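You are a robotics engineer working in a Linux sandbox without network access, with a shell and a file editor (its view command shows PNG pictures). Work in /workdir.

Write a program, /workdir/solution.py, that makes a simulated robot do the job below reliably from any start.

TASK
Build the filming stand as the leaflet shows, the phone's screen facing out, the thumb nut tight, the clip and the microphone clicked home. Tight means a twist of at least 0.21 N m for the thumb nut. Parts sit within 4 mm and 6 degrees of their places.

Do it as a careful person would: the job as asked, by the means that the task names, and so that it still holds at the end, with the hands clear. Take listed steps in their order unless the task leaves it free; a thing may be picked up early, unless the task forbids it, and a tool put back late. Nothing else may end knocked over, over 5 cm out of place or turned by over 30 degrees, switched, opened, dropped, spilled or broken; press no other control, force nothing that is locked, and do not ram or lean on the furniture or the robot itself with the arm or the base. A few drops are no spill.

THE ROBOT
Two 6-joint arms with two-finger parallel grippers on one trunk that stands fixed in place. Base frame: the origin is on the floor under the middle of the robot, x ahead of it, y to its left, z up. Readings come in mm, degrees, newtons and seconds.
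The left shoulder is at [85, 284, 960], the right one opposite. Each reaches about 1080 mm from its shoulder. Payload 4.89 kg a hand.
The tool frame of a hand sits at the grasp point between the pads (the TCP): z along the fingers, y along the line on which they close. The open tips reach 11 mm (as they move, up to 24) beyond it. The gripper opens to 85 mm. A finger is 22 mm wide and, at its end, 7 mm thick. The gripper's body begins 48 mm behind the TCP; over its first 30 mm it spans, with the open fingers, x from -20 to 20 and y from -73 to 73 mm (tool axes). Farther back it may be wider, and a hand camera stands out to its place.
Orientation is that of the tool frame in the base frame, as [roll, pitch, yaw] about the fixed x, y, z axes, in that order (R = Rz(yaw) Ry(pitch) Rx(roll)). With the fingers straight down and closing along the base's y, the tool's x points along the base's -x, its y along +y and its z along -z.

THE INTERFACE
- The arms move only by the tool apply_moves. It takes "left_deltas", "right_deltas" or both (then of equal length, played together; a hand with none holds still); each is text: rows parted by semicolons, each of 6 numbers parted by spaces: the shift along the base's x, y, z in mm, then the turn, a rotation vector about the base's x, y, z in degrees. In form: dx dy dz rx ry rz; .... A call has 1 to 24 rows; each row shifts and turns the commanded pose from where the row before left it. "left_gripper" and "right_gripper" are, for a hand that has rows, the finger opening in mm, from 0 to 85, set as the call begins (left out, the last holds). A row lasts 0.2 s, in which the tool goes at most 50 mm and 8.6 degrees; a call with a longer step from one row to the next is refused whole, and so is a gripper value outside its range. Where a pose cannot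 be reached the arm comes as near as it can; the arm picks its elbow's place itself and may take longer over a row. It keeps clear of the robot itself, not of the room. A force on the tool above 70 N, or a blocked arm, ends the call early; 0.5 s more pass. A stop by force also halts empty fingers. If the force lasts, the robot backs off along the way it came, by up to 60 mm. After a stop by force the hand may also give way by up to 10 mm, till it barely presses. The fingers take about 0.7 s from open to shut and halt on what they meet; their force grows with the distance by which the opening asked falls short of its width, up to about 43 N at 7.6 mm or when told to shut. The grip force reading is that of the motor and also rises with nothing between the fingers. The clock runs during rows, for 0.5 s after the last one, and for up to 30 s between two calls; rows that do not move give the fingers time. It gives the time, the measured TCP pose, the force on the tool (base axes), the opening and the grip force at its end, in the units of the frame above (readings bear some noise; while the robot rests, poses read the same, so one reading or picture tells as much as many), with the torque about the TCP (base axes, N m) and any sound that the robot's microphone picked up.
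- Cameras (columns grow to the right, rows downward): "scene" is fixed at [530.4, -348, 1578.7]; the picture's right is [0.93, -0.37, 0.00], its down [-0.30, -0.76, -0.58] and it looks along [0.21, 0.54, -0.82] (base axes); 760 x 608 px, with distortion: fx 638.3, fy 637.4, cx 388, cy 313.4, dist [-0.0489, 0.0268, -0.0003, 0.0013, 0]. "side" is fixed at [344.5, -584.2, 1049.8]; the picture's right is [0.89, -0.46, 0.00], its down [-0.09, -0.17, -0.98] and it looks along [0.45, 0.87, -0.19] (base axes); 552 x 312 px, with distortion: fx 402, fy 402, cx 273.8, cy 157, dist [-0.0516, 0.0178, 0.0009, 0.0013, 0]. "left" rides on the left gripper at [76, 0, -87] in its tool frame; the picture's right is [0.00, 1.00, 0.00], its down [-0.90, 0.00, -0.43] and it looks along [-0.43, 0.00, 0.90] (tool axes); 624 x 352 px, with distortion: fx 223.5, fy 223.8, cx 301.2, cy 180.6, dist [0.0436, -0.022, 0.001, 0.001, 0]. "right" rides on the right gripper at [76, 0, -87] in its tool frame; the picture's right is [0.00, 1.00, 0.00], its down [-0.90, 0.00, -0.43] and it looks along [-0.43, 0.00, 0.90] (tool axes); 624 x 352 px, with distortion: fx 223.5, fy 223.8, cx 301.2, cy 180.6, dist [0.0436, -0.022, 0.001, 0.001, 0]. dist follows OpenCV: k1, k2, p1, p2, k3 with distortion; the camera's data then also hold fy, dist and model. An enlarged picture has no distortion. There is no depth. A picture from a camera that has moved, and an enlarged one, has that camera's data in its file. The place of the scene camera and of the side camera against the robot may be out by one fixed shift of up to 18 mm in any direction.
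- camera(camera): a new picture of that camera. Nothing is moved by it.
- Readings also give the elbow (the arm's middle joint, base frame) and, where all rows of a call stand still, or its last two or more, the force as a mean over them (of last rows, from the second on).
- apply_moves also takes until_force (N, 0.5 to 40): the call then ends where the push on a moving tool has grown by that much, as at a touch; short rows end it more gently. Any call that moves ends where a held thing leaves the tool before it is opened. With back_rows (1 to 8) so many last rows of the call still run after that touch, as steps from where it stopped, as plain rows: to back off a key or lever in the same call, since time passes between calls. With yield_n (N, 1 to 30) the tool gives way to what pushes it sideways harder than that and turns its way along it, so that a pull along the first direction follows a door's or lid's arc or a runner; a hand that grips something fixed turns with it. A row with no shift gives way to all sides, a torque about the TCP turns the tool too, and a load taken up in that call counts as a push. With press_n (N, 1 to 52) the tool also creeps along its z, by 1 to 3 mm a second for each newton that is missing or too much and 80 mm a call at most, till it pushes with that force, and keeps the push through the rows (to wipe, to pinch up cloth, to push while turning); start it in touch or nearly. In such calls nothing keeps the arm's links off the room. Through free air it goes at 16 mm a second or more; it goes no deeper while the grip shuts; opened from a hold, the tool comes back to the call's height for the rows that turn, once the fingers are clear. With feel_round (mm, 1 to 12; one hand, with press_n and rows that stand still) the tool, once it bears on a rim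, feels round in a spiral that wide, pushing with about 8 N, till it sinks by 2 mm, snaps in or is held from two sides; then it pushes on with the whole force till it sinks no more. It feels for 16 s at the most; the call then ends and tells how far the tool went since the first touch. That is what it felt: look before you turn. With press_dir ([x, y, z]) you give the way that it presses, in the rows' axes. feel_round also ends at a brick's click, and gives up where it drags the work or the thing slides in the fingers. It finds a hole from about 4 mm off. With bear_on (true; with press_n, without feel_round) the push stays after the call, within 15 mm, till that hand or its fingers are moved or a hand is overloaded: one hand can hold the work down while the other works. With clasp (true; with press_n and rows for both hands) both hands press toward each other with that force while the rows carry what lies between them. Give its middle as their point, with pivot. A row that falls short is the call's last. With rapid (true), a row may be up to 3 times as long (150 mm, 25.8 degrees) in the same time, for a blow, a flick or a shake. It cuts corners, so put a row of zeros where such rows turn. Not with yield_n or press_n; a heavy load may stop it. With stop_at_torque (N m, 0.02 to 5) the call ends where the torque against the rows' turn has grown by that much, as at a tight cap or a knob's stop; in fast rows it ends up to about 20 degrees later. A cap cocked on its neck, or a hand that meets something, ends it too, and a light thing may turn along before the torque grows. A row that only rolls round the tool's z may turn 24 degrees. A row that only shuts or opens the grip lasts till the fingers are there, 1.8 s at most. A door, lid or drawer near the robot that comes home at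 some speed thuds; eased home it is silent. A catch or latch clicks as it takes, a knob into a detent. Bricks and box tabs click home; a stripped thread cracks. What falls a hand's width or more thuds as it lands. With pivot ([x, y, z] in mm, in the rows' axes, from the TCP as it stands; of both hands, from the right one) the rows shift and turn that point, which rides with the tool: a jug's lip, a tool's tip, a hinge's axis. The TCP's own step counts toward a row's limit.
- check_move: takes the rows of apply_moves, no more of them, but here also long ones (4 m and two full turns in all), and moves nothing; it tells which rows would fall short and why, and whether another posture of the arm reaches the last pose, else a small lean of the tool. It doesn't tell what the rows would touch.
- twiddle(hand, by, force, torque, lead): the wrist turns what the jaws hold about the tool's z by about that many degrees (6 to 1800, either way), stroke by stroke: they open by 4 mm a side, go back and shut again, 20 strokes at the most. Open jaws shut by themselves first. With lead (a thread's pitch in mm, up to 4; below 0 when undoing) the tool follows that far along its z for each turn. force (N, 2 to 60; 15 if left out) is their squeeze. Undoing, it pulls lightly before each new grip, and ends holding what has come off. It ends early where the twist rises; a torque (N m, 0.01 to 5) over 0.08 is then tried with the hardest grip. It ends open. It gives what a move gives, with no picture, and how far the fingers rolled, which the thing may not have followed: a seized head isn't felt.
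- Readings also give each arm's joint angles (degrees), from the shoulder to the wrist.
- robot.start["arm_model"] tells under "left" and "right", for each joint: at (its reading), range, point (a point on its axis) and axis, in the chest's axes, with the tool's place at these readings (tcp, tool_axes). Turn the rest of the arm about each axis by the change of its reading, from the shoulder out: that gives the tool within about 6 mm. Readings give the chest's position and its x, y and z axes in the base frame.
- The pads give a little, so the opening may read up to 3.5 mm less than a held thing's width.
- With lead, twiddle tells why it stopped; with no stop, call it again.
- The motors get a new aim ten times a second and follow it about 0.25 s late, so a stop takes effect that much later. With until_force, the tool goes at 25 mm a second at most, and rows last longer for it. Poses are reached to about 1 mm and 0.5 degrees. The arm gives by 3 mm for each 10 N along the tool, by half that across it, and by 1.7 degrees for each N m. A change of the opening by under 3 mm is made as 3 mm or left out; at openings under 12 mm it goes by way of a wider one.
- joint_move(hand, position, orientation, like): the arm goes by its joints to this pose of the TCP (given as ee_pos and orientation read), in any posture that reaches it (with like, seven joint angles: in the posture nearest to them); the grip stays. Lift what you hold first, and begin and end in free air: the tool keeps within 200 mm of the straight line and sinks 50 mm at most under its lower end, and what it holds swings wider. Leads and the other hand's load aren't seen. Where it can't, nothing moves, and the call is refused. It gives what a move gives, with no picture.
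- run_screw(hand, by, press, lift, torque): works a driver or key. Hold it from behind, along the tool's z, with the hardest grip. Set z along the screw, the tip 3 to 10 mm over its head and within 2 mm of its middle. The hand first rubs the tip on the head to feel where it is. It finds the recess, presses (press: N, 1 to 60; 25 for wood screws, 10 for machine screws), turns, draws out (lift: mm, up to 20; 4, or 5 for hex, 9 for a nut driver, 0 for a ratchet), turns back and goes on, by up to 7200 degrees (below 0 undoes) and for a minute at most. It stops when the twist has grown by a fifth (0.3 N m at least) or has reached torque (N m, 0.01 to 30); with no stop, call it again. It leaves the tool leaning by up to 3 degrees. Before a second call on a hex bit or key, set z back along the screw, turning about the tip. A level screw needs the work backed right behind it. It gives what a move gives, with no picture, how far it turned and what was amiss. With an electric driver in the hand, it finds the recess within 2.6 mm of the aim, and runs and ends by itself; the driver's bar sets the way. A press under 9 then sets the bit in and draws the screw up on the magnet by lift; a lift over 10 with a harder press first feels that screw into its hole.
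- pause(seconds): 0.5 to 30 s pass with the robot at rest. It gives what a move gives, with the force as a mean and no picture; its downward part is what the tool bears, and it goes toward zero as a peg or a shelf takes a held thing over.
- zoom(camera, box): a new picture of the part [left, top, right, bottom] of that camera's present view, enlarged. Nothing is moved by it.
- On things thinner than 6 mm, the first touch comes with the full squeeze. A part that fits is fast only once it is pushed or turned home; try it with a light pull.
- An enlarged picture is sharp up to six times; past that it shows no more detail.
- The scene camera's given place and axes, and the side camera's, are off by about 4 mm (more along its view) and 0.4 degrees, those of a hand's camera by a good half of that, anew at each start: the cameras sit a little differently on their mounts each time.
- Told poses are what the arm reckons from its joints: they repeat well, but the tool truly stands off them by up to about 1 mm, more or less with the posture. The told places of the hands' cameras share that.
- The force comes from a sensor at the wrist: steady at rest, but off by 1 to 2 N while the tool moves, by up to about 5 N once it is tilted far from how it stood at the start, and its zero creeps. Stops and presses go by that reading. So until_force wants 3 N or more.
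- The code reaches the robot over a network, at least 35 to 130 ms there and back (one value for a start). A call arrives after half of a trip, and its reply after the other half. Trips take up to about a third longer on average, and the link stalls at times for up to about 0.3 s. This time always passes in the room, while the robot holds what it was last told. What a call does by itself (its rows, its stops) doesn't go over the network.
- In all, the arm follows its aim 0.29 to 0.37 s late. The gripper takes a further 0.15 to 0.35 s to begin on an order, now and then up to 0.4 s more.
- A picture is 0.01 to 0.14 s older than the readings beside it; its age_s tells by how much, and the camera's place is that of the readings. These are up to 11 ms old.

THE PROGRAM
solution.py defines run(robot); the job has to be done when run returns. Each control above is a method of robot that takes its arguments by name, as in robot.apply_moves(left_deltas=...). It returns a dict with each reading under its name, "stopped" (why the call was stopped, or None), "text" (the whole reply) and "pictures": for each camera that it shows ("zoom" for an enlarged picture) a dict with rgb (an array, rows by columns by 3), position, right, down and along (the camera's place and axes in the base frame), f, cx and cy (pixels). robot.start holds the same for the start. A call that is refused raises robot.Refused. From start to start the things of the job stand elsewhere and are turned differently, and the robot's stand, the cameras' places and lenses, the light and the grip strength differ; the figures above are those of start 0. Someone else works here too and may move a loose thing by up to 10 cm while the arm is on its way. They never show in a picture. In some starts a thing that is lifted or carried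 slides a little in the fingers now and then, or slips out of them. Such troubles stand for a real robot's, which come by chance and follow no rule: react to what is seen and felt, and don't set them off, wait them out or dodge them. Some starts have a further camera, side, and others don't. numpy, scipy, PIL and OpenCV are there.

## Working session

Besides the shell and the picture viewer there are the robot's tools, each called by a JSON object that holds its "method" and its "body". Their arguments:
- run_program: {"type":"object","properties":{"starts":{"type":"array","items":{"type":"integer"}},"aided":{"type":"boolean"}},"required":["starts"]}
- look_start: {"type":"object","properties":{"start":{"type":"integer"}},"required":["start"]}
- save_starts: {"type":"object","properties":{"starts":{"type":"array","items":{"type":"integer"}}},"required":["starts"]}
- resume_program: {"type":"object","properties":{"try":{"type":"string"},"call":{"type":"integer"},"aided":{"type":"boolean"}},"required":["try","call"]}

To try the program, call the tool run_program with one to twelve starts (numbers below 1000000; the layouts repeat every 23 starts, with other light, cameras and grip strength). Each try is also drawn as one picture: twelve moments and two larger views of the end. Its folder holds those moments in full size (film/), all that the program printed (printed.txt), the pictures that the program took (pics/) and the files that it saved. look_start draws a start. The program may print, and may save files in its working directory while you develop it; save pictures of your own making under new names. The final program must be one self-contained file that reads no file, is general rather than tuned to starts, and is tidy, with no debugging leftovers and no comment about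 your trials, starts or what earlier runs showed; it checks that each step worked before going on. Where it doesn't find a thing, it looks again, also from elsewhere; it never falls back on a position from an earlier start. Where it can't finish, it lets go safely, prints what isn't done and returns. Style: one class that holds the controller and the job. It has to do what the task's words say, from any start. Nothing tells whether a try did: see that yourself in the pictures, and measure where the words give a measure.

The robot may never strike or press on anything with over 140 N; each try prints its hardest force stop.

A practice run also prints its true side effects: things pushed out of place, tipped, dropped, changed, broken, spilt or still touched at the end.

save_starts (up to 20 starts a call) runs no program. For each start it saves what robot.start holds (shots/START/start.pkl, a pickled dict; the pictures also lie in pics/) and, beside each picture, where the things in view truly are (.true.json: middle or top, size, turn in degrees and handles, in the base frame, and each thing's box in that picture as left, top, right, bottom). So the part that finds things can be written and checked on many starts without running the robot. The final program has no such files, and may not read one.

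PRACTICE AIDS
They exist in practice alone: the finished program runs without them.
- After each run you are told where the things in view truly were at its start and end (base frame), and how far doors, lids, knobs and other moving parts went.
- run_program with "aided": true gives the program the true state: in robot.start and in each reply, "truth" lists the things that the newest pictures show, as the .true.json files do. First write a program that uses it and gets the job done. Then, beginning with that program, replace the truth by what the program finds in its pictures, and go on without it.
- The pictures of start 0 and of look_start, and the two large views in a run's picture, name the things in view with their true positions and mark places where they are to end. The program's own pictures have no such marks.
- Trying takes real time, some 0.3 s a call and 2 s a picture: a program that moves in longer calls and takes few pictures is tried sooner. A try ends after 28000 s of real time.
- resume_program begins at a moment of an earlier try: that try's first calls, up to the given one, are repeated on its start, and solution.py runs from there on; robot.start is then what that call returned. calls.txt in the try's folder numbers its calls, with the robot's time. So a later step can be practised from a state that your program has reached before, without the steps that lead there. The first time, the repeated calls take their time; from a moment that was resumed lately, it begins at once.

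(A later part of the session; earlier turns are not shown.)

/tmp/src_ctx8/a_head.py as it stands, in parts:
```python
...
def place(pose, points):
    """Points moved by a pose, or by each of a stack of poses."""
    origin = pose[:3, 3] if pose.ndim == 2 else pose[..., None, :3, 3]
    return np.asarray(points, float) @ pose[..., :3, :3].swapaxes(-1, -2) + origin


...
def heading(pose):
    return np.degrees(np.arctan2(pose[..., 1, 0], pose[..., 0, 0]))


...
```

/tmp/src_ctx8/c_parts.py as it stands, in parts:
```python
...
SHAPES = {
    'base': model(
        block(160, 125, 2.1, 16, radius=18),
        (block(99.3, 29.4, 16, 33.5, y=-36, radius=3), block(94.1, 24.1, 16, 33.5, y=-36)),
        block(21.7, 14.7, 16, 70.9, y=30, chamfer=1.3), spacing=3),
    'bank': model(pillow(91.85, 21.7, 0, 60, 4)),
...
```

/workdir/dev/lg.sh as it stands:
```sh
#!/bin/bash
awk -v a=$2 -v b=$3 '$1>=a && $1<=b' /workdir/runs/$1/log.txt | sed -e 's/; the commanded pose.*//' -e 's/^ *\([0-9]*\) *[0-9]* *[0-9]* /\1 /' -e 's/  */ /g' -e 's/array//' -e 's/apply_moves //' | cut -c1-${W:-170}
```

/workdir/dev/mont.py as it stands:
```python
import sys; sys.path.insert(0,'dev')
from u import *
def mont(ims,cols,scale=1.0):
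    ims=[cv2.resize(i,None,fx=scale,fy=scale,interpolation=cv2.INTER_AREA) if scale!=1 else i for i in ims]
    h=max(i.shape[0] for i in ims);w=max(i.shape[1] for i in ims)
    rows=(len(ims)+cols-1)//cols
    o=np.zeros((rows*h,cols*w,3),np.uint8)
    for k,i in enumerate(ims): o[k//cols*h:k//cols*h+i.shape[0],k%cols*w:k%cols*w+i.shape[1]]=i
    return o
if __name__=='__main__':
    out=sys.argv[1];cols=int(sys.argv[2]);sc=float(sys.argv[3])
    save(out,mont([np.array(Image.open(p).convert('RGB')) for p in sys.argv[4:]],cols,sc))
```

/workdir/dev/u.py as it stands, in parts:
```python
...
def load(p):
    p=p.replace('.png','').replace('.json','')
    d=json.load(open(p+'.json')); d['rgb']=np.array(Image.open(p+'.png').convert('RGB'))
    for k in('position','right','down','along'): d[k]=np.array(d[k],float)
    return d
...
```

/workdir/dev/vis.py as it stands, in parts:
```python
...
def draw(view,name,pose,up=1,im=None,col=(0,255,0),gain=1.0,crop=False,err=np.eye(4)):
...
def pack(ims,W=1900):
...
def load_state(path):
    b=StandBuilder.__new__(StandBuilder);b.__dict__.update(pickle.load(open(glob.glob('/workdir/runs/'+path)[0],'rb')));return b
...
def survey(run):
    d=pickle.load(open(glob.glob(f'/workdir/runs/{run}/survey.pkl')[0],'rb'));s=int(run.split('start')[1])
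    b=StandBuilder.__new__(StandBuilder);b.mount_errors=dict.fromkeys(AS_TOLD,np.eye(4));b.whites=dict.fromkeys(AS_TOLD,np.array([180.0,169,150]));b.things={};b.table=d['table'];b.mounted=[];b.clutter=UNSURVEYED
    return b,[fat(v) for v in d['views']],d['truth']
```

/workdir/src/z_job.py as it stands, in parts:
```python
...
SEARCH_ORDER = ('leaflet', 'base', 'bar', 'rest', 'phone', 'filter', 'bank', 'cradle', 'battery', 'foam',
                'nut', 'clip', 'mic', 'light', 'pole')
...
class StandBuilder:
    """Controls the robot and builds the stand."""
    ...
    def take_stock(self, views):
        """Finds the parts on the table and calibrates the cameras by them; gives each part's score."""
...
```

```bash
cd /workdir/dev; cat > t37.py <<'EOF'
# take_stock on surveys: scores, and poses against the run's own log of truth if there is any
from vis import *
import json
_s=StandBuilder.search
def s(self,name,*a,**k):
    r=_s(self,name,*a,**k);S.setdefault(name,[]).append(r[1]);return r
StandBuilder.search=s
for run in sys.argv[1:]:
    b,V,T=survey(run);S={};t=time.time();b.take_stock(V);n=int(run.split('start')[1])%23
    try: old=pickle.load(open(f'w2_{n}.pkl','rb'))['things']
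    except: old=load_state(run+'/state_bank_*').things
    o=[]
    for n in SEARCH_ORDER[1:]:
        e=np.linalg.norm(place(b.things[n]-old[n],SHAPES[n].middle)) if n in b.things else -1
        if e>2 or e<0 or S[n][-1]<0.53: o.append('%s %s e%.0f'%(n,'>'.join('%.2f'%x for x in S[n]),e))
    print(run,'%.0fs'%(time.time()-t),'mean %.3f'%np.mean([v[-1] for v in S.values()]),'; '.join(o),flush=True)
EOF
export OMP_NUM_THREADS=1; (timeout 570 python t37.py 023_start12 023_start13 023_start14 023_start15 023_start16 023_start17 022_start23 022_start24 022_start25 024_start18 024_start19 > /tmp/a.txt 2>&1 &  timeout 570 python t37.py 022_start26 021_start4 021_start5 021_start6 021_start8 021_start9 022_start33 020_start11 024_start20 024_start21 024_start22 > /tmp/b.txt 2>&1; wait); cat /tmp/a.txt /tmp/b.txt
```

```text
023_start12 74s mean 0.618 phone 0.45>0.49 e0; pole 0.48>0.49 e0
023_start13 80s mean 0.623 
023_start14 65s mean 0.600 rest 0.44>0.53 e0; phone 0.41>0.46 e0; filter 0.38>0.49 e0
023_start15 60s mean 0.647 
023_start16 64s mean 0.642 pole 0.52>0.53 e0
023_start17 66s mean 0.662 
022_start23 70s mean 0.649 
022_start24 59s mean 0.672 
022_start26 73s mean 0.601 phone 0.40>0.50 e6; filter 0.44>0.51 e0
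021_start4 60s mean 0.631 phone 0.47>0.52 e0; filter 0.45>0.51 e10
021_start5 59s mean 0.656 
021_start6 70s mean 0.608 phone 0.45>0.48 e1
021_start8 67s mean 0.641 
021_start9 68s mean 0.640 
022_start33 57s mean 0.621 rest 0.34>0.44 e22
020_start11 60s mean 0.623 light 0.51>0.51 e0
```

```bash
cd /workdir/dev; cat > t38.py <<'EOF'
from vis import *
run=sys.argv[1];b,V,T=survey(run);b.take_stock(V);n=int(run.split('start')[1])%23
old=pickle.load(open(f'w2_{n}.pkl','rb'))['things']
for k in ('rest','phone','filter'):
    t=[v for kk,v in T.items() if kk==k or (k=='rest' and 'rest' in kk)]
    print(k,place(b.things[k],SHAPES[k].middle),heading(b.things[k]).round(1),'old',place(old[k],SHAPES[k].middle),heading(old[k]).round(1),'true',t and (t[0]['centre'],t[0]['yaw']))
ims=[]
for v in V[3:]+V[:1]:
    im=draw(v,'rest',b.things['rest'],gain=0.8);im=draw(v,'rest',old['rest'],im=im,col=(255,0,255),crop=True)
    if im.shape[0]<500: ims.append(cv2.resize(im,None,fx=3,fy=3))
cv2.imwrite('o%d.png'%n,pack(ims)[...,::-1])
EOF
export OMP_NUM_THREADS=1; (python t38.py 022_start33 > /tmp/a.txt 2>&1 & python t38.py 022_start26 > /tmp/b.txt 2>&1; wait); cat /tmp/a.txt /tmp/b.txt; grep -E "stock|WRONG" ../runs/022_start33/log.txt ../runs/021_start10/log.txt | cut -c1-420
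```

```text
rest [ 375.43 -768.39  750.9 ] -130.8 old [ 389.96 -751.64  750.9 ] -130.8 true ([383.0, -759.0, 751.0], -131.0)
phone [ 368.33 -746.23  781.78] 49.0 old [ 368.46 -746.19  781.79] -130.9 true ([369.0, -746.0, 781.0], -131.0)
filter [ 397.39 -771.1   776.25] 49.6 old [ 397.5  -771.07  776.24] 49.6 true ([398.0, -771.0, 777.0], -131.0)
rest [ 854.85 -158.93  750.88] -86.7 old [ 854.71 -158.89  750.91] -86.7 true ([855.0, -159.0, 751.0], -87.0)
phone [ 833.7  -154.2   782.16] -87.2 old [ 835.21 -160.4   781.8 ] -86.8 true ([835.0, -160.0, 781.0], -87.0)
filter [ 872.92 -157.59  776.19] -86.6 old [ 872.92 -157.59  776.2 ] -86.6 true ([874.0, -158.0, 777.0], -87.0)
../runs/022_start33/log.txt:  34  185   28 stock leaflet 0.74 base 0.66 bar 0.63 rest 0.36>0.44 phone 0.58>0.60 filter 0.58>0.59 bank 0.51>0.55 cradle 0.57>0.58 battery 0.79 foam 0.74 nut 0.70 clip 0.59>0.61 mic 0.64 light 0.57>0.57 pole 0.56>0.56
../runs/021_start10/log.txt:  33  330   25 stock leaflet 0.63 base 0.55>0.72 bar 0.55>0.65 rest 0.29>0.53 phone 0.00>0.64 filter 0.00>0.58 bank 0.48>0.66 cradle 0.46>0.63 battery 0.73 foam 0.69 nut 0.52>0.72 clip 0.50>0.61 mic 0.61>0.61 light 0.54>0.55 pole 0.56>0.56
```

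```bash
cd /workdir; dev/lg.sh 024_start22 470 530; dev/lg.sh 024_start39 395 412; grep -c "heard: snap" runs/024_*/log.txt; grep -h "rose to" runs/024_*/log.txt | cut -c1-260 | head -3; cat runs/024_*/printed.txt
```

```text
474 fit49 mic lrs sup 0.70/409 [-0.2 -3.6 -0.7 0.8 -1.1 1.7] RIVAL 
476 check mic old 0.70 new 0.71 merit 0.71 d 1
480 pick_up <mic left #37 seat> -> True F [ 0.4 -0.6 -0.3] w 17.7/51
486 fit50 mic ls sup 0.67/265 [ 1.1 0. 0.2 -0. 0.6 0.3] 
486 fit50 bar ls sup 0.75/277 [-0.1 -0.9 1.3 0.1 0.8 0.3] 
490 fit51 mic ls sup 0.66/249 [-0.3 0. -0.4 -0. -0.1 0. ] 
490 fit51 bar lsl sup 0.71/289 [-0.6 -0.2 0.9 -0.2 0.1 0.2] 
492 >> follow stopped in row 14 (left hand): touch
492 lower -> 0.67 F [0.3 0.3 2.3] w 17.7/52
503 ease [-2.9 1.1 29. ] h -5.7
510 fit52 mic ls sup 0.70/366 [ 0.3 -0.5 1.5 -0.2 0.1 -1.9] 
510 fit52 bar ls sup 0.81/192 [ 0.1 -0.5 0.1 0.2 -0.2 0.2] 
510 offset mic -> [ 0.3 0. 1.4 -0.3 0.3 -2.2] 
510 press_down <mic left #37 seat>
513 >> follow stopped in row 12 (left hand): touch
523 >> nudge heard: snap
523 ease [-6.8 0.9 32.2] 
529 fit53 mic ls sup 0.73/321 [ 0.5 -0.2 -0.4 -0.3 -0.1 -0.5] 
529 fit53 bar ls sup 0.75/128 [ 0. -0.9 0.2 0.3 -0.1 0.4] 
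529 offset mic -> [ 0.6 0.7 -0.5 -0.5 0. -0.9] 
529 bring foam
529 carry <foam left #20 seat>
398 fit37 light lrs sup 0.51/1426 [ 0.8 -0.3 0. 0. -0. 0.1] 
400 check light old 0.57 new 0.58 merit 0.53 d 0
406 >> follow stopped in row 6 (left hand): the held thing left the tool
406 pick_up <light left #63 seat> -> True F [-0.8 -0.1 -2.9] w 56.8/2
406 FAIL travel left -> False 
407 FAIL travel left -> False 
407 FAIL reach left -> False 
407 FAIL come_over <light left #63 seat> -> False 
407 FAIL put_on <light left #63 seat> -> False 
407 give_up <light left #63 seat>
410 FAIL give_up -> False 
410 look_for light [720.6 -68.8 903.8]
runs/024_start18/log.txt:2
runs/024_start19/log.txt:2
runs/024_start20/log.txt:2
runs/024_start21/log.txt:0
runs/024_start22/log.txt:2
runs/024_start39/log.txt:2
 289  945  592   >> twiddle outer fingers rolled: 279.0 | strokes: 4 | the twist at the wrist rose to the torque asked for
 226  814  482   >> twiddle outer fingers rolled: 129.0 | strokes: 3 | the twist at the wrist rose to the torque asked for
 210  774  447   >> twiddle outer fingers rolled: 255.0 | strokes: 4 | the twist at the wrist rose to the torque asked for
mounted 12 calls 600 real 1478 cpu 195
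mounted 12 calls 524 real 1331 cpu 175
mounted 12 calls 545 real 1338 cpu 172
mounted 12 calls 566 real 1533 cpu 202
mounted 12 calls 617 real 1666 cpu 319
```

{"method": "run_program", "body": {"starts": [44,35,37,40,27,30,36,38,28,29,31,32]}}

```text
start 44: the program ran to its end; ended at 1097 s after 616 calls; force stops 0; side effects: none; picture: runs/025_start44/film.png
truly, at the start (base frame, mm): filming stand base middle [886.0, 49.0, 775.0], turned 1.0 degrees; power bank middle [779.0, -184.0, 770.0], turned 2.0 degrees; stand pole middle [771.0, 395.0, 812.0], turned -2.0 degrees; cross bar middle [823.0, 225.0, 757.0], turned 9.0 degrees; phone cradle middle [976.0, -164.0, 794.0], turned -19.0 degrees; phone middle [688.0, -47.0, 781.0], turned -103.0 degrees; video light middle [720.0, 543.0, 777.0], turned -31.0 degrees; light battery middle [932.0, 434.0, 768.0], turned 164.0 degrees; warm filter middle [725.0, -56.0, 777.0], turned -103.0 degrees; foam windscreen middle [882.0, 514.0, 763.0], turned -135.0 degrees; thumb nut middle [709.0, 98.0, 748.0], turned 10.0 degrees; phone clip middle [790.0, 319.0, 748.0], turned 118.0 degrees; microphone middle [949.0, 356.0, 752.0], turned -121.0 degrees; door lever middle [289.0, 672.0, 1021.0], turned to -0.0 degrees (shut 0.0, open 40.0); slotted wooden rest middle [707.0, -51.0, 751.0], turned -103.0 degrees
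truly, at the end (base frame, mm): filming stand base middle [866.0, 79.0, 775.0], turned 13.0 degrees; power bank middle [873.0, 44.0, 786.0], turned 12.0 degrees; stand pole middle [859.0, 108.0, 828.0], turned 13.0 degrees; cross bar middle [864.0, 84.0, 893.0], turned 12.0 degrees; phone cradle middle [870.0, 61.0, 942.0], turned 13.0 degrees; phone middle [870.0, 61.0, 947.0], turned 13.0 degrees; video light middle [970.0, 134.0, 925.0], turned 13.0 degrees; light battery middle [967.0, 147.0, 938.0], turned 13.0 degrees; warm filter middle [974.0, 115.0, 941.0], turned -167.0 degrees; foam windscreen middle [747.0, 83.0, 966.0], turned 127.0 degrees; thumb nut middle [859.0, 108.0, 896.0], turned 13.0 degrees; phone clip middle [869.0, 64.0, 991.0], turned 13.0 degrees; microphone middle [748.0, 83.0, 930.0], turned 162.0 degrees; door lever middle [289.0, 672.0, 1021.0], turned to -0.0 degrees (shut 0.0, open 40.0); cheese waffle middle [714.0, -377.0, 789.0]; cheese waffle middle [714.0, -311.0, 789.0]
truly, parts that move: door lever turns from 0 (shut) to 40 (open) degrees: -0 at the start, -0 to -0 on the way, -0 at the end
mounted 12 calls 616 real 2033 cpu 226

start 35: the program ran to its end; ended at 1160 s after 510 calls; force stops 0; side effects: fs light on the floor; picture: runs/025_start35/film.png
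truly, at the start (base frame, mm): filming stand base middle [810.0, 131.0, 775.0], turned -11.0 degrees; power bank middle [725.0, -35.0, 770.0], turned 176.0 degrees; stand pole middle [925.0, 518.0, 812.0], turned 169.0 degrees; cross bar middle [800.0, 267.0, 757.0], turned -2.0 degrees; phone cradle middle [954.0, -46.0, 794.0], turned -108.0 degrees; phone middle [785.0, -174.0, 781.0], turned -58.0 degrees; video light middle [845.0, 479.0, 777.0], turned -107.0 degrees; light battery middle [918.0, 380.0, 768.0], turned 8.0 degrees; warm filter middle [818.0, -154.0, 777.0], turned -58.0 degrees; foam windscreen middle [658.0, 115.0, 763.0], turned 12.0 degrees; thumb nut middle [670.0, 185.0, 748.0], turned -110.0 degrees; phone clip middle [824.0, -11.0, 748.0], turned -25.0 degrees; microphone middle [751.0, 437.0, 752.0], turned 59.0 degrees; door lever middle [289.0, 672.0, 1021.0], turned to -0.0 degrees (shut 0.0, open 40.0); slotted wooden rest middle [802.0, -163.0, 751.0], turned -58.0 degrees; cheese waffle middle [714.0, -311.0, 789.0]
truly, at the end (base frame, mm): filming stand base middle [800.0, 151.0, 775.0], turned 1.0 degrees; power bank middle [800.0, 115.0, 786.0], turned -179.0 degrees; stand pole middle [799.0, 180.0, 828.0], turned -179.0 degrees; cross bar middle [800.0, 155.0, 893.0], turned 1.0 degrees; phone cradle middle [800.0, 132.0, 942.0], turned 1.0 degrees; phone middle [801.0, 132.0, 947.0], turned 1.0 degrees; video light middle [951.0, -636.0, 25.0], turned 11.0 degrees; light battery middle [918.0, 380.0, 768.0], turned 8.0 degrees; warm filter middle [818.0, -154.0, 777.0], turned -58.0 degrees; foam windscreen middle [658.0, 115.0, 763.0], turned 12.0 degrees; thumb nut middle [799.0, 180.0, 897.0], turned -105.0 degrees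; phone clip middle [800.0, 135.0, 991.0], turned 2.0 degrees; microphone middle [751.0, 437.0, 752.0], turned 59.0 degrees; door lever middle [289.0, 672.0, 1021.0], turned to -0.0 degrees (shut 0.0, open 40.0); sausage patty middle [730.0, -507.0, 759.0], turned -90.0 degrees; cheese waffle middle [714.0, -377.0, 789.0]
truly, parts that move: door lever turns from 0 (shut) to 40 (open) degrees: -0 at the start, -0 to -0 on the way, -0 at the end
Stopped: the light is nowhere to be seen. Not mounted: light, battery, filter, mic, foam
mounted 7 calls 510 real 2894 cpu 1135

start 37: the program ran to its end; ended at 1214 s after 647 calls; force stops 0; side effects: none; picture: runs/025_start37/film.png
truly, at the start (base frame, mm): filming stand base middle [872.0, 52.0, 775.0], turned -83.0 degrees; power bank middle [741.0, -21.0, 770.0], turned -94.0 degrees; stand pole middle [1025.0, 75.0, 812.0], turned 144.0 degrees; cross bar middle [837.0, 208.0, 757.0], turned 6.0 degrees; phone cradle middle [1030.0, -210.0, 794.0], turned 116.0 degrees; phone middle [786.0, -218.0, 781.0], turned -75.0 degrees; video light middle [887.0, 337.0, 777.0], turned -147.0 degrees; light battery middle [934.0, 464.0, 768.0], turned -4.0 degrees; warm filter middle [823.0, -208.0, 777.0], turned -75.0 degrees; foam windscreen middle [740.0, 312.0, 763.0], turned -85.0 degrees; thumb nut middle [907.0, -268.0, 748.0], turned 143.0 degrees; phone clip middle [803.0, -108.0, 748.0], turned 75.0 degrees; microphone middle [854.0, 459.0, 752.0], turned -71.0 degrees; door lever middle [339.0, 622.0, 1021.0], turned to -0.0 degrees (shut 0.0, open 40.0); slotted wooden rest middle [805.0, -213.0, 751.0], turned -75.0 degrees
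truly, at the end (base frame, mm): filming stand base middle [771.0, 12.0, 775.0], turned -83.0 degrees; power bank middle [735.0, 8.0, 786.0], turned 97.0 degrees; stand pole middle [800.0, 16.0, 828.0], turned 97.0 degrees; cross bar middle [776.0, 13.0, 893.0], turned -84.0 degrees; phone cradle middle [752.0, 11.0, 942.0], turned -84.0 degrees; phone middle [753.0, 11.0, 947.0], turned -84.0 degrees; video light middle [814.0, -98.0, 925.0], turned -83.0 degrees; light battery middle [828.0, -96.0, 938.0], turned -84.0 degrees; warm filter middle [793.0, -100.0, 941.0], turned -83.0 degrees; foam windscreen middle [789.0, 130.0, 966.0], turned -51.0 degrees; thumb nut middle [800.0, 16.0, 897.0], turned -34.0 degrees; phone clip middle [756.0, 11.0, 991.0], turned -84.0 degrees; microphone middle [789.0, 129.0, 931.0], turned 69.0 degrees; door lever middle [339.0, 622.0, 1021.0], turned to -0.0 degrees (shut 0.0, open 40.0)
truly, parts that move: door lever turns from 0 (shut) to 40 (open) degrees: -0 at the start, -0 to -0 on the way, -0 at the end
mounted 12 calls 647 real 2092 cpu 242

start 40: the program ran to its end; ended at 911 s after 472 calls; force stops 0; side effects: none; picture: runs/025_start40/film.png
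truly, at the start (base frame, mm): filming stand base middle [891.0, 56.0, 775.0], turned 15.0 degrees; power bank middle [660.0, -38.0, 770.0], turned -58.0 degrees; stand pole middle [722.0, 122.0, 812.0], turned 7.0 degrees; cross bar middle [834.0, 260.0, 757.0], turned -160.0 degrees; phone cradle middle [875.0, -148.0, 794.0], turned -88.0 degrees; phone middle [747.0, -127.0, 781.0], turned -92.0 degrees; video light middle [1035.0, 403.0, 777.0], turned 120.0 degrees; light battery middle [678.0, 417.0, 768.0], turned 139.0 degrees; warm filter middle [785.0, -128.0, 777.0], turned -92.0 degrees; foam windscreen middle [844.0, 443.0, 763.0], turned -37.0 degrees; thumb nut middle [717.0, 50.0, 748.0], turned 98.0 degrees; phone clip middle [659.0, 195.0, 748.0], turned -154.0 degrees; microphone middle [709.0, 530.0, 752.0], turned 130.0 degrees; slotted wooden rest middle [767.0, -127.0, 751.0], turned -92.0 degrees; cheese waffle middle [714.0, -311.0, 789.0]; door lever middle [289.0, 672.0, 1021.0], turned to -0.0 degrees (shut 0.0, open 40.0)
truly, at the end (base frame, mm): filming stand base middle [861.0, 87.0, 775.0], turned 15.0 degrees; power bank middle [870.0, 52.0, 786.0], turned -165.0 degrees; stand pole middle [853.0, 116.0, 828.0], turned 15.0 degrees; cross bar middle [859.0, 91.0, 893.0], turned 15.0 degrees; phone cradle middle [866.0, 68.0, 942.0], turned 15.0 degrees; phone middle [866.0, 69.0, 947.0], turned 15.0 degrees; video light middle [1001.0, 55.0, 778.0], turned 1.0 degrees; light battery middle [678.0, 417.0, 768.0], turned 139.0 degrees; warm filter middle [786.0, -128.0, 777.0], turned -92.0 degrees; foam windscreen middle [844.0, 443.0, 763.0], turned -37.0 degrees; thumb nut middle [853.0, 115.0, 897.0], turned 92.0 degrees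; phone clip middle [865.0, 72.0, 991.0], turned 16.0 degrees; microphone middle [668.0, -163.0, 751.0], turned 22.0 degrees; cheese waffle middle [714.0, -377.0, 789.0]; cheese waffle middle [714.0, -311.0, 789.0]; sausage patty middle [730.0, -507.0, 759.0], turned -90.0 degrees
truly, parts that move: door lever turns from 0 (shut) to 40 (open) degrees: -0 at the start, -0 to -0 on the way, -0 at the end
Stopped: the light is out of reach. Not mounted: light, battery, filter, mic, foam
mounted 7 calls 472 real 1948 cpu 334

start 27: the program ran to its end; ended at 1061 s after 588 calls; force stops 0; side effects: none; picture: runs/025_start27/film.png
truly, at the start (base frame, mm): filming stand base middle [804.0, 112.0, 775.0], turned 9.0 degrees; power bank middle [731.0, -171.0, 770.0], turned 70.0 degrees; stand pole middle [887.0, 449.0, 812.0], turned -130.0 degrees; cross bar middle [778.0, 273.0, 757.0], turned -6.0 degrees; phone cradle middle [905.0, -201.0, 794.0], turned 180.0 degrees; phone middle [812.0, -67.0, 781.0], turned -80.0 degrees; video light middle [777.0, 491.0, 777.0], turned 1.0 degrees; light battery middle [817.0, 410.0, 768.0], turned 91.0 degrees; warm filter middle [850.0, -60.0, 777.0], turned -80.0 degrees; foam windscreen middle [950.0, 307.0, 763.0], turned 1.0 degrees; thumb nut middle [960.0, -22.0, 748.0], turned 100.0 degrees; phone clip middle [681.0, 40.0, 748.0], turned 90.0 degrees; microphone middle [649.0, 405.0, 752.0], turned -1.0 degrees; sausage patty middle [730.0, -507.0, 759.0], turned -90.0 degrees; cheese waffle middle [714.0, -377.0, 789.0]; cheese waffle middle [714.0, -311.0, 789.0]
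truly, at the end (base frame, mm): filming stand base middle [815.0, 112.0, 775.0], turned 35.0 degrees; power bank middle [836.0, 83.0, 786.0], turned -145.0 degrees; stand pole middle [798.0, 137.0, 828.0], turned -145.0 degrees; cross bar middle [813.0, 117.0, 893.0], turned 34.0 degrees; phone cradle middle [827.0, 98.0, 942.0], turned 34.0 degrees; phone middle [827.0, 98.0, 947.0], turned 34.0 degrees; video light middle [892.0, 203.0, 924.0], turned 34.0 degrees; light battery middle [884.0, 214.0, 937.0], turned 34.0 degrees; warm filter middle [903.0, 186.0, 940.0], turned 34.0 degrees; foam windscreen middle [705.0, 73.0, 967.0], turned -135.0 degrees; thumb nut middle [799.0, 137.0, 897.0], turned -6.0 degrees; phone clip middle [825.0, 101.0, 991.0], turned 34.0 degrees; microphone middle [705.0, 73.0, 931.0], turned 140.0 degrees; cheese waffle middle [714.0, -377.0, 789.0]; cheese waffle middle [714.0, -311.0, 789.0]; sausage patty middle [730.0, -507.0, 759.0], turned -90.0 degrees
truly, parts that move: door lever turns from 0 (shut) to 40 (open) degrees: -0 at the start, -0 to -0 on the way, -0 at the end
mounted 12 calls 588 real 2005 cpu 233

start 30: the program ran to its end; ended at 829 s after 452 calls; force stops 0; side effects: none; picture: runs/025_start30/film.png
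truly, at the start (base frame, mm): filming stand base middle [612.0, -630.0, 775.0], turned 162.0 degrees; power bank middle [346.0, -636.0, 770.0], turned 170.0 degrees; stand pole middle [544.0, -435.0, 812.0], turned 137.0 degrees; cross bar middle [656.0, -436.0, 757.0], turned -43.0 degrees; phone cradle middle [494.0, -787.0, 794.0], turned 40.0 degrees; phone middle [389.0, -741.0, 781.0], turned -121.0 degrees; video light middle [729.0, -316.0, 777.0], turned -101.0 degrees; light battery middle [807.0, -441.0, 768.0], turned -38.0 degrees; warm filter middle [422.0, -761.0, 777.0], turned -121.0 degrees; foam windscreen middle [848.0, -390.0, 763.0], turned -110.0 degrees; thumb nut middle [433.0, -539.0, 748.0], turned -17.0 degrees; phone clip middle [510.0, -515.0, 748.0], turned -30.0 degrees; microphone middle [888.0, -233.0, 752.0], turned 178.0 degrees; door lever middle [609.0, 200.0, 1021.0], turned to -0.0 degrees (shut 0.0, open 40.0); green plate middle [318.0, -948.0, 749.0], turned -135.0 degrees; cheese waffle middle [214.0, -796.0, 789.0]
truly, at the end (base frame, mm): filming stand base middle [612.0, -630.0, 775.0], turned 162.0 degrees; power bank middle [623.0, -596.0, 786.0], turned -18.0 degrees; stand pole middle [602.0, -658.0, 828.0], turned 162.0 degrees; cross bar middle [610.0, -635.0, 893.0], turned 161.0 degrees; phone cradle middle [618.0, -612.0, 942.0], turned 161.0 degrees; phone middle [618.0, -612.0, 947.0], turned 161.0 degrees; video light middle [494.0, -624.0, 925.0], turned 161.0 degrees; light battery middle [489.0, -637.0, 938.0], turned 161.0 degrees; warm filter middle [501.0, -604.0, 941.0], turned 161.0 degrees; foam windscreen middle [711.0, -694.0, 966.0], turned -176.0 degrees; thumb nut middle [602.0, -658.0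, 897.0], turned -71.0 degrees; phone clip middle [616.0, -616.0, 991.0], turned 162.0 degrees; microphone middle [710.0, -695.0, 930.0], turned -98.0 degrees; door middle [404.0, 404.0, 999.0], turned to 0.0 degrees (shut 0.0, open 100.0); door lever middle [609.0, 200.0, 1021.0], turned to -0.0 degrees (shut 0.0, open 40.0)
truly, parts that move: door lever turns from 0 (shut) to 40 (open) degrees: -0 at the start, -0 to -0 on the way, -0 at the end; door turns from 0 (shut) to 100 (open) degrees: 0 at the start, 0 to 0 on the way, 0 at the end
mounted 12 calls 452 real 1682 cpu 151

start 36: the program ran to its end; ended at 1049 s after 555 calls; force stops 0; side effects: none; picture: runs/025_start36/film.png
truly, at the start (base frame, mm): filming stand base middle [903.0, 94.0, 775.0], turned 32.0 degrees; power bank middle [711.0, -216.0, 770.0], turned -74.0 degrees; stand pole middle [755.0, 553.0, 812.0], turned -31.0 degrees; cross bar middle [793.0, 251.0, 757.0], turned 0.0 degrees; phone cradle middle [894.0, -117.0, 794.0], turned -93.0 degrees; phone middle [779.0, -147.0, 781.0], turned -81.0 degrees; video light middle [787.0, 387.0, 777.0], turned 137.0 degrees; light battery middle [699.0, 89.0, 768.0], turned -80.0 degrees; warm filter middle [817.0, -141.0, 777.0], turned -81.0 degrees; foam windscreen middle [968.0, 447.0, 763.0], turned 22.0 degrees; thumb nut middle [1013.0, -96.0, 748.0], turned -75.0 degrees; phone clip middle [756.0, -40.0, 748.0], turned 159.0 degrees; microphone middle [897.0, 365.0, 752.0], turned 58.0 degrees; door lever middle [289.0, 672.0, 1021.0], turned to -0.0 degrees (shut 0.0, open 40.0); slotted wooden rest middle [799.0, -144.0, 751.0], turned -81.0 degrees; cheese waffle middle [714.0, -311.0,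 789.0]
truly, at the end (base frame, mm): filming stand base middle [883.0, 94.0, 775.0], turned 32.0 degrees; power bank middle [903.0, 63.0, 786.0], turned 32.0 degrees; stand pole middle [868.0, 119.0, 828.0], turned -148.0 degrees; cross bar middle [881.0, 98.0, 893.0], turned 32.0 degrees; phone cradle middle [894.0, 78.0, 942.0], turned 33.0 degrees; phone middle [893.0, 79.0, 947.0], turned 33.0 degrees; video light middle [964.0, 181.0, 925.0], turned 31.0 degrees; light battery middle [957.0, 193.0, 938.0], turned -149.0 degrees; warm filter middle [974.0, 163.0, 941.0], turned 31.0 degrees; foam windscreen middle [771.0, 60.0, 966.0], turned -68.0 degrees; thumb nut middle [868.0, 119.0, 897.0], turned 123.0 degrees; phone clip middle [892.0, 82.0, 991.0], turned 33.0 degrees; microphone middle [771.0, 60.0, 930.0], turned 179.0 degrees; cheese waffle middle [714.0, -377.0, 789.0]; cheese waffle middle [714.0, -311.0, 789.0]; sausage patty middle [730.0, -507.0, 759.0], turned -90.0 degrees
truly, parts that move: door lever turns from 0 (shut) to 40 (open) degrees: -0 at the start, -0 to -0 on the way, -0 at the end
mounted 12 calls 555 real 1917 cpu 186

start 38: the program ran to its end; ended at 1277 s after 725 calls; force stops 0; side effects: none; picture: runs/025_start38/film.png
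truly, at the start (base frame, mm): filming stand base middle [870.0, 102.0, 775.0], turned -85.0 degrees; power bank middle [700.0, -194.0, 770.0], turned -148.0 degrees; stand pole middle [1008.0, 131.0, 812.0], turned -98.0 degrees; cross bar middle [854.0, 276.0, 757.0], turned -3.0 degrees; phone cradle middle [1019.0, -107.0, 794.0], turned 85.0 degrees; phone middle [782.0, -142.0, 781.0], turned -86.0 degrees; video light middle [831.0, 487.0, 777.0], turned -14.0 degrees; light battery middle [750.0, 191.0, 768.0], turned -101.0 degrees; warm filter middle [820.0, -139.0, 777.0], turned -86.0 degrees; foam windscreen middle [733.0, 398.0, 763.0], turned -165.0 degrees; thumb nut middle [1006.0, 62.0, 748.0], turned 79.0 degrees; phone clip middle [797.0, -25.0, 748.0], turned -151.0 degrees; microphone middle [939.0, 370.0, 752.0], turned 5.0 degrees; door lever middle [339.0, 672.0, 1021.0], turned to -0.0 degrees (shut 0.0, open 40.0); slotted wooden rest middle [801.0, -140.0, 751.0], turned -86.0 degrees; cheese waffle middle [764.0, -311.0, 789.0]
truly, at the end (base frame, mm): filming stand base middle [830.0, 112.0, 775.0], turned -97.0 degrees; power bank middle [795.0, 116.0, 786.0], turned 83.0 degrees; stand pole middle [860.0, 108.0, 828.0], turned -97.0 degrees; cross bar middle [835.0, 111.0, 893.0], turned -98.0 degrees; phone cradle middle [812.0, 114.0, 942.0], turned -98.0 degrees; phone middle [812.0, 114.0, 947.0], turned -98.0 degrees; video light middle [847.0, -6.0, 925.0], turned -97.0 degrees; light battery middle [860.0, -7.0, 938.0], turned -98.0 degrees; warm filter middle [825.0, -3.0, 941.0], turned -97.0 degrees; foam windscreen middle [874.0, 221.0, 966.0], turned 81.0 degrees; thumb nut middle [859.0, 108.0, 897.0], turned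 -176.0 degrees; phone clip middle [815.0, 114.0, 991.0], turned -97.0 degrees; microphone middle [874.0, 221.0, 930.0], turned 135.0 degrees; cheese waffle middle [764.0, -377.0, 789.0]; door lever middle [339.0, 672.0, 1021.0], turned to -0.0 degrees (shut 0.0, open 40.0); cheese waffle middle [764.0, -311.0, 789.0]
truly, parts that move: door lever turns from 0 (shut) to 40 (open) degrees: -0 at the start, -0 to -0 on the way, -0 at the end
mounted 12 calls 725 real 2121 cpu 209

start 28: the program ran to its end; ended at 1006 s after 599 calls; force stops 0; side effects: none; picture: runs/025_start28/film.png
truly, at the start (base frame, mm): filming stand base middle [848.0, 72.0, 775.0], turned -87.0 degrees; power bank middle [715.0, 121.0, 770.0], turned -171.0 degrees; stand pole middle [860.0, 372.0, 812.0], turned -1.0 degrees; cross bar middle [842.0, 241.0, 757.0], turned 1.0 degrees; phone cradle middle [1022.0, -146.0, 794.0], turned 19.0 degrees; phone middle [684.0, -117.0, 781.0], turned -82.0 degrees; video light middle [696.0, 471.0, 777.0], turned -27.0 degrees; light battery middle [783.0, -70.0, 768.0], turned 42.0 degrees; warm filter middle [722.0, -111.0, 777.0], turned -82.0 degrees; foam windscreen middle [859.0, 454.0, 763.0], turned 67.0 degrees; thumb nut middle [964.0, 55.0, 748.0], turned 92.0 degrees; phone clip middle [686.0, 376.0, 748.0], turned -143.0 degrees; microphone middle [768.0, 362.0, 752.0], turned -164.0 degrees; door lever middle [289.0, 672.0, 1021.0], turned to -0.0 degrees (shut 0.0, open 40.0); slotted wooden rest middle [704.0, -114.0, 751.0], turned -82.0 degrees; cheese waffle middle [714.0, -311.0, 789.0]
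truly, at the end (base frame, mm): filming stand base middle [828.0, 91.0, 775.0], turned -112.0 degrees; power bank middle [795.0, 104.0, 786.0], turned -112.0 degrees; stand pole middle [855.0, 80.0, 828.0], turned -112.0 degrees; cross bar middle [832.0, 89.0, 893.0], turned -112.0 degrees; phone cradle middle [810.0, 98.0, 942.0], turned -112.0 degrees; phone middle [810.0, 98.0, 947.0], turned -112.0 degrees; video light middle [814.0, -27.0, 925.0], turned -112.0 degrees; light battery middle [827.0, -32.0, 938.0], turned -112.0 degrees; warm filter middle [796.0, -20.0, 940.0], turned -112.0 degrees; foam windscreen middle [897.0, 185.0, 966.0], turned -30.0 degrees; thumb nut middle [855.0, 79.0, 897.0], turned 90.0 degrees; phone clip middle [814.0, 96.0, 991.0], turned -111.0 degrees; microphone middle [898.0, 185.0, 931.0], turned 110.0 degrees; door lever middle [289.0, 672.0, 1021.0], turned to -0.0 degrees (shut 0.0, open 40.0)
truly, parts that move: door lever turns from 0 (shut) to 40 (open) degrees: -0 at the start, -0 to -0 on the way, -0 at the end
mounted 12 calls 599 real 1829 cpu 160

start 29: the program ran to its end; ended at 922 s after 535 calls; force stops 0; side effects: none; picture: runs/025_start29/film.png
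truly, at the start (base frame, mm): filming stand base middle [815.0, 53.0, 775.0], turned 96.0 degrees; power bank middle [659.0, -224.0, 770.0], turned -122.0 degrees; stand pole middle [940.0, 356.0, 812.0], turned 3.0 degrees; cross bar middle [858.0, 225.0, 757.0], turned 0.0 degrees; phone cradle middle [1007.0, -111.0, 794.0], turned 82.0 degrees; phone middle [749.0, -136.0, 781.0], turned -92.0 degrees; video light middle [741.0, 433.0, 777.0], turned 131.0 degrees; light battery middle [709.0, 520.0, 768.0], turned 139.0 degrees; warm filter middle [787.0, -138.0, 777.0], turned -92.0 degrees; foam windscreen middle [673.0, 12.0, 763.0], turned -67.0 degrees; thumb nut middle [876.0, 321.0, 748.0], turned -134.0 degrees; phone clip middle [936.0, -23.0, 748.0], turned 40.0 degrees; microphone middle [917.0, 485.0, 752.0], turned -177.0 degrees; door lever middle [289.0, 672.0, 1021.0], turned to -0.0 degrees (shut 0.0, open 40.0); slotted wooden rest middle [769.0, -137.0, 751.0], turned -92.0 degrees; cheese waffle middle [714.0, -311.0, 789.0]
truly, at the end (base frame, mm): filming stand base middle [815.0, 53.0, 775.0], turned 96.0 degrees; power bank middle [851.0, 58.0, 786.0], turned 97.0 degrees; stand pole middle [786.0, 50.0, 828.0], turned 96.0 degrees; cross bar middle [811.0, 53.0, 893.0], turned 96.0 degrees; phone cradle middle [834.0, 56.0, 942.0], turned 97.0 degrees; phone middle [834.0, 56.0, 947.0], turned 97.0 degrees; video light middle [772.0, 163.0, 925.0], turned 97.0 degrees; light battery middle [758.0, 161.0, 938.0], turned 97.0 degrees; warm filter middle [792.0, 166.0, 941.0], turned -83.0 degrees; foam windscreen middle [800.0, -63.0, 966.0], turned 43.0 degrees; thumb nut middle [786.0, 51.0, 897.0], turned 146.0 degrees; phone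 clip middle [831.0, 55.0, 991.0], turned 97.0 degrees; microphone middle [799.0, -63.0, 931.0], turned -161.0 degrees; door lever middle [289.0, 672.0, 1021.0], turned to -0.0 degrees (shut 0.0, open 40.0)
truly, parts that move: door lever turns from 0 (shut) to 40 (open) degrees: -0 at the start, -0 to -0 on the way, -0 at the end
mounted 12 calls 535 real 1753 cpu 160

start 31: the program ran to its end; ended at 1093 s after 616 calls; force stops 0; side effects: none; picture: runs/025_start31/film.png
truly, at the start (base frame, mm): filming stand base middle [902.0, 109.0, 775.0], turned -91.0 degrees; power bank middle [883.0, -51.0, 770.0], turned -53.0 degrees; stand pole middle [1035.0, 119.0, 812.0], turned -158.0 degrees; cross bar middle [889.0, 260.0, 757.0], turned 0.0 degrees; phone cradle middle [1001.0, -167.0, 794.0], turned 166.0 degrees; phone middle [749.0, -142.0, 781.0], turned -77.0 degrees; video light middle [779.0, 363.0, 777.0], turned 139.0 degrees; light battery middle [1074.0, 487.0, 768.0], turned -167.0 degrees; warm filter middle [786.0, -133.0, 777.0], turned -77.0 degrees; foam windscreen middle [913.0, 484.0, 763.0], turned -54.0 degrees; thumb nut middle [762.0, 19.0, 748.0], turned 2.0 degrees; phone clip middle [697.0, 342.0, 748.0], turned -96.0 degrees; microphone middle [714.0, 481.0, 752.0], turned 155.0 degrees; door lever middle [339.0, 672.0, 1021.0], turned to -0.0 degrees (shut 0.0, open 40.0); slotted wooden rest middle [768.0, -138.0, 751.0], turned -77.0 degrees; door middle [50.0, 672.0, 999.0], turned to 0.0 degrees (shut 0.0, open 100.0)
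truly, at the end (base frame, mm): filming stand base middle [821.0, 129.0, 775.0], turned -91.0 degrees; power bank middle [785.0, 130.0, 786.0], turned -91.0 degrees; stand pole middle [851.0, 129.0, 828.0], turned 89.0 degrees; cross bar middle [826.0, 129.0, 893.0], turned -91.0 degrees; phone cradle middle [803.0, 129.0, 942.0], turned -91.0 degrees; phone middle [803.0, 129.0, 947.0], turned -91.0 degrees; video light middle [851.0, 15.0, 925.0], turned -90.0 degrees; light battery middle [865.0, 15.0, 938.0], turned -90.0 degrees; warm filter middle [831.0, 14.0, 941.0], turned -90.0 degrees; foam windscreen middle [852.0, 242.0, 966.0], turned 114.0 degrees; thumb nut middle [851.0, 128.0, 897.0], turned -27.0 degrees; phone clip middle [807.0, 129.0, 991.0], turned -91.0 degrees; microphone middle [853.0, 242.0, 931.0], turned -159.0 degrees; cheese waffle middle [764.0, -377.0, 789.0]; door lever middle [339.0, 672.0, 1021.0], turned to -0.0 degrees (shut 0.0, open 40.0); cheese waffle middle [764.0, -311.0, 789.0]
truly, parts that move: door lever turns from 0 (shut) to 40 (open) degrees: -0 at the start, -0 to -0 on the way, -0 at the end; door turns from 0 (shut) to 100 (open) degrees: 0 at the start, 0 to 0 on the way, 0 at the end
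mounted 12 calls 616 real 1989 cpu 223

start 32: the program ran to its end; ended at 139 s after 110 calls; force stops 0; side effects: panel door leaf is still touched; picture: runs/025_start32/film.png
truly, at the start (base frame, mm): filming stand base middle [646.0, -382.0, 775.0], turned -138.0 degrees; power bank middle [443.0, -499.0, 770.0], turned 123.0 degrees; stand pole middle [1032.0, -226.0, 812.0], turned 25.0 degrees; cross bar middle [860.0, -339.0, 757.0], turned 141.0 degrees; phone cradle middle [678.0, -659.0, 794.0], turned 64.0 degrees; phone middle [486.0, -592.0, 781.0], turned -128.0 degrees; video light middle [946.0, -63.0, 777.0], turned 168.0 degrees; light battery middle [698.0, -506.0, 768.0], turned -173.0 degrees; warm filter middle [516.0, -616.0, 777.0], turned -128.0 degrees; foam windscreen middle [911.0, -198.0, 763.0], turned -60.0 degrees; thumb nut middle [833.0, -481.0, 748.0], turned -131.0 degrees; phone clip middle [543.0, -344.0, 748.0], turned 75.0 degrees; microphone middle [749.0, -422.0, 752.0], turned -156.0 degrees; slotted wooden rest middle [502.0, -604.0, 751.0], turned -128.0 degrees; door lever middle [750.0, 342.0, 1021.0], turned to -0.0 degrees (shut 0.0, open 40.0); leaflet middle [898.0, -684.0, 873.0], turned -131.0 degrees
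truly, at the end (base frame, mm): filming stand base middle [646.0, -382.0, 775.0], turned -138.0 degrees; power bank middle [443.0, -499.0, 770.0], turned 123.0 degrees; stand pole middle [1032.0, -226.0, 812.0], turned 25.0 degrees; cross bar middle [860.0, -339.0, 757.0], turned 141.0 degrees; phone cradle middle [678.0, -659.0, 794.0], turned 64.0 degrees; phone middle [486.0, -592.0, 781.0], turned -128.0 degrees; video light middle [946.0, -63.0, 777.0], turned 168.0 degrees; light battery middle [698.0, -506.0, 768.0], turned -173.0 degrees; warm filter middle [516.0, -616.0, 777.0], turned -128.0 degrees; foam windscreen middle [911.0, -198.0, 763.0], turned -60.0 degrees; thumb nut middle [833.0, -481.0, 748.0], turned -131.0 degrees; phone clip middle [543.0, -344.0, 748.0], turned 75.0 degrees; microphone middle [749.0, -422.0, 752.0], turned -156.0 degrees; door lever middle [750.0, 342.0, 1021.0], turned to -0.0 degrees (shut 0.0, open 40.0)
truly, parts that move: door lever turns from 0 (shut) to 40 (open) degrees: -0 at the start, -0 to -0 on the way, -0 at the end
Stopped: the rest is nowhere to be seen. Not mounted: bank, pole, bar, nut, cradle, phone, clip, light, battery, filter, mic, foam
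mounted 0 calls 110 real 520 cpu 69
```

```bash
cd /workdir; sort -k2 -n /tmp/mem.txt | head -2; tail -1 /tmp/mem.txt; pkill -f mem.sh; dev/lg.sh 025_start32 0 200 | head -70
```

```text
0 drops ()
13 >> follow the left forearm leant on something, up to 76 N | stopped in row 9 (left hand): the arm was blocked (forearm on something outside)
13 FAIL travel left -> False 
14 >> follow the left forearm leant on something, up to 72 N | stopped in row 5 (left hand): the arm was blocked (forearm on something outside)
14 FAIL travel left -> False 
15 >> follow the left forearm leant on something, up to 70 N | stopped in row 2 (left hand): the arm was blocked (forearm on something outside)
15 FAIL travel left -> False 
16 >> follow the left forearm leant on something, up to 34 N | stopped in row 3 (left hand): the arm was blocked (forearm on something outside)
16 FAIL travel left -> False 
16 FAIL go_and_watch left -> False 
17 >> follow the left forearm leant on something, up to 65 N | stopped in row 3 (left hand): the arm was blocked (forearm on something outside)
17 FAIL travel left -> False 
18 >> follow the left forearm leant on something, up to 49 N | stopped in row 3 (left hand): the arm was blocked (forearm on something outside)
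18 FAIL travel left -> False 
19 >> follow the left forearm leant on something, up to 75 N | stopped in row 3 (left hand): the arm was blocked (forearm on something outside)
19 FAIL travel left -> False 
20 >> follow the left forearm leant on something, up to 73 N | stopped in row 4 (left hand): the arm was blocked (forearm on something outside)
20 FAIL travel left -> False 
20 FAIL go_and_watch left -> False 
21 >> follow the left forearm leant on something, up to 36 N
26 >> follow the left forearm leant on something, up to 25 N
27 >> follow the left forearm leant on something, up to 25 N
31 stock leaflet 0.48>0.65 base 0.67 bar 0.59>0.64 rest 0.23>0.22 phone 0.00>0.00 filter 0.00>0.00 bank 0.20>0.18 cradle 0.28>0.28 battery 0.41>0.71 foam 0.79 nut 0.53>0.
31 look_for rest None
32 >> follow the left forearm leant on something, up to 76 N | stopped in row 2 (left hand): the arm was blocked (forearm on something outside)
32 FAIL travel left -> False 
33 >> follow the left forearm leant on something, up to 65 N | stopped in row 3 (left hand): the arm was blocked (forearm on something outside)
33 FAIL travel left -> False 
34 >> follow the left forearm leant on something, up to 24 N | stopped in row 3 (left hand): the arm was blocked
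34 FAIL travel left -> False 
35 >> follow the left forearm leant on something, up to 69 N | stopped in row 3 (left hand): the arm was blocked (forearm on something outside)
35 FAIL travel left -> False 
35 FAIL go_and_watch left -> False 
40 >> follow the left forearm leant on something, up to 78 N | stopped in row 3 (left hand): the arm was blocked (forearm on something outside)
40 FAIL travel left -> False 
41 >> follow the left forearm leant on something, up to 29 N | stopped in row 3 (left hand): the arm was blocked (forearm on something outside)
41 FAIL travel left -> False 
42 >> follow the left forearm leant on something, up to 52 N | stopped in row 6 (left hand): the arm was blocked (forearm on something outside)
42 FAIL travel left -> False 
43 >> follow the left forearm leant on something, up to 61 N | stopped in row 2 (left hand): the arm was blocked (forearm on something outside)
43 FAIL travel left -> False 
43 FAIL go_and_watch left -> False 
53 search1 sightings rest 0.22 (([ 513.9, -363.9, 740. ]), '') None
62 search2 sightings rest 0.23 (([ 514.4, -363.4, 740. ]), '') None
63 >> follow the left forearm leant on something, up to 33 N | stopped in row 4 (left hand): the arm was blocked (forearm on something outside)
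63 FAIL travel left -> False 
64 >> follow the left forearm leant on something, up to 73 N | stopped in row 3 (left hand): the arm was blocked (forearm on something outside)
64 FAIL travel left -> False 
65 >> follow the left forearm leant on something, up to 26 N | stopped in row 3 (left hand): the arm was blocked (forearm on something outside)
65 FAIL travel left -> False 
66 >> follow the left forearm leant on something, up to 70 N | stopped in row 3 (left hand): the arm was blocked (forearm on something outside)
66 FAIL travel left -> False 
66 FAIL go_and_watch left -> False 
74 search3 sightings rest 0.32 (([ 974.8, -558.9, 740. ]), '') None
75 >> follow the left forearm leant on something, up to 72 N | stopped in row 5 (left hand): the arm was blocked (forearm on something outside)
75 FAIL travel left -> False 
76 >> follow the left forearm leant on something, up to 23 N | stopped in row 4 (left hand): the arm was blocked
76 FAIL travel left -> False 
77 >> follow the left forearm leant on something, up to 76 N | stopped in row 4 (left hand): the arm was blocked (forearm on something outside)
77 FAIL travel left -> False 
78 >> follow the left forearm leant on something, up to 48 N | stopped in row 3 (left hand): the arm was blocked (forearm on something outside)
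78 FAIL travel left -> False 
78 FAIL go_and_watch left -> False 
79 >> follow the left forearm leant on something, up to 6 N
87 search4 sightings rest 0.52 (([ 974.2, -547.7, 740. ]), '') None
90 >> follow the left forearm leant on something, up to 7 N
91 search5 confirm rest 0.19 (([ 998. , -518.2, 739.9]), '') None
92 >> follow the left forearm leant on something, up to 16 N
100 search6 sightings rest 0.49 (([ 974.5, -548.1, 740. ]), '') None
104 >> follow the left forearm leant on something, up to 13 Nsort: cannot read: /tmp/mem.txt: No such file or directory
tail: cannot open '/tmp/mem.txt' for reading: No such file or directory
```

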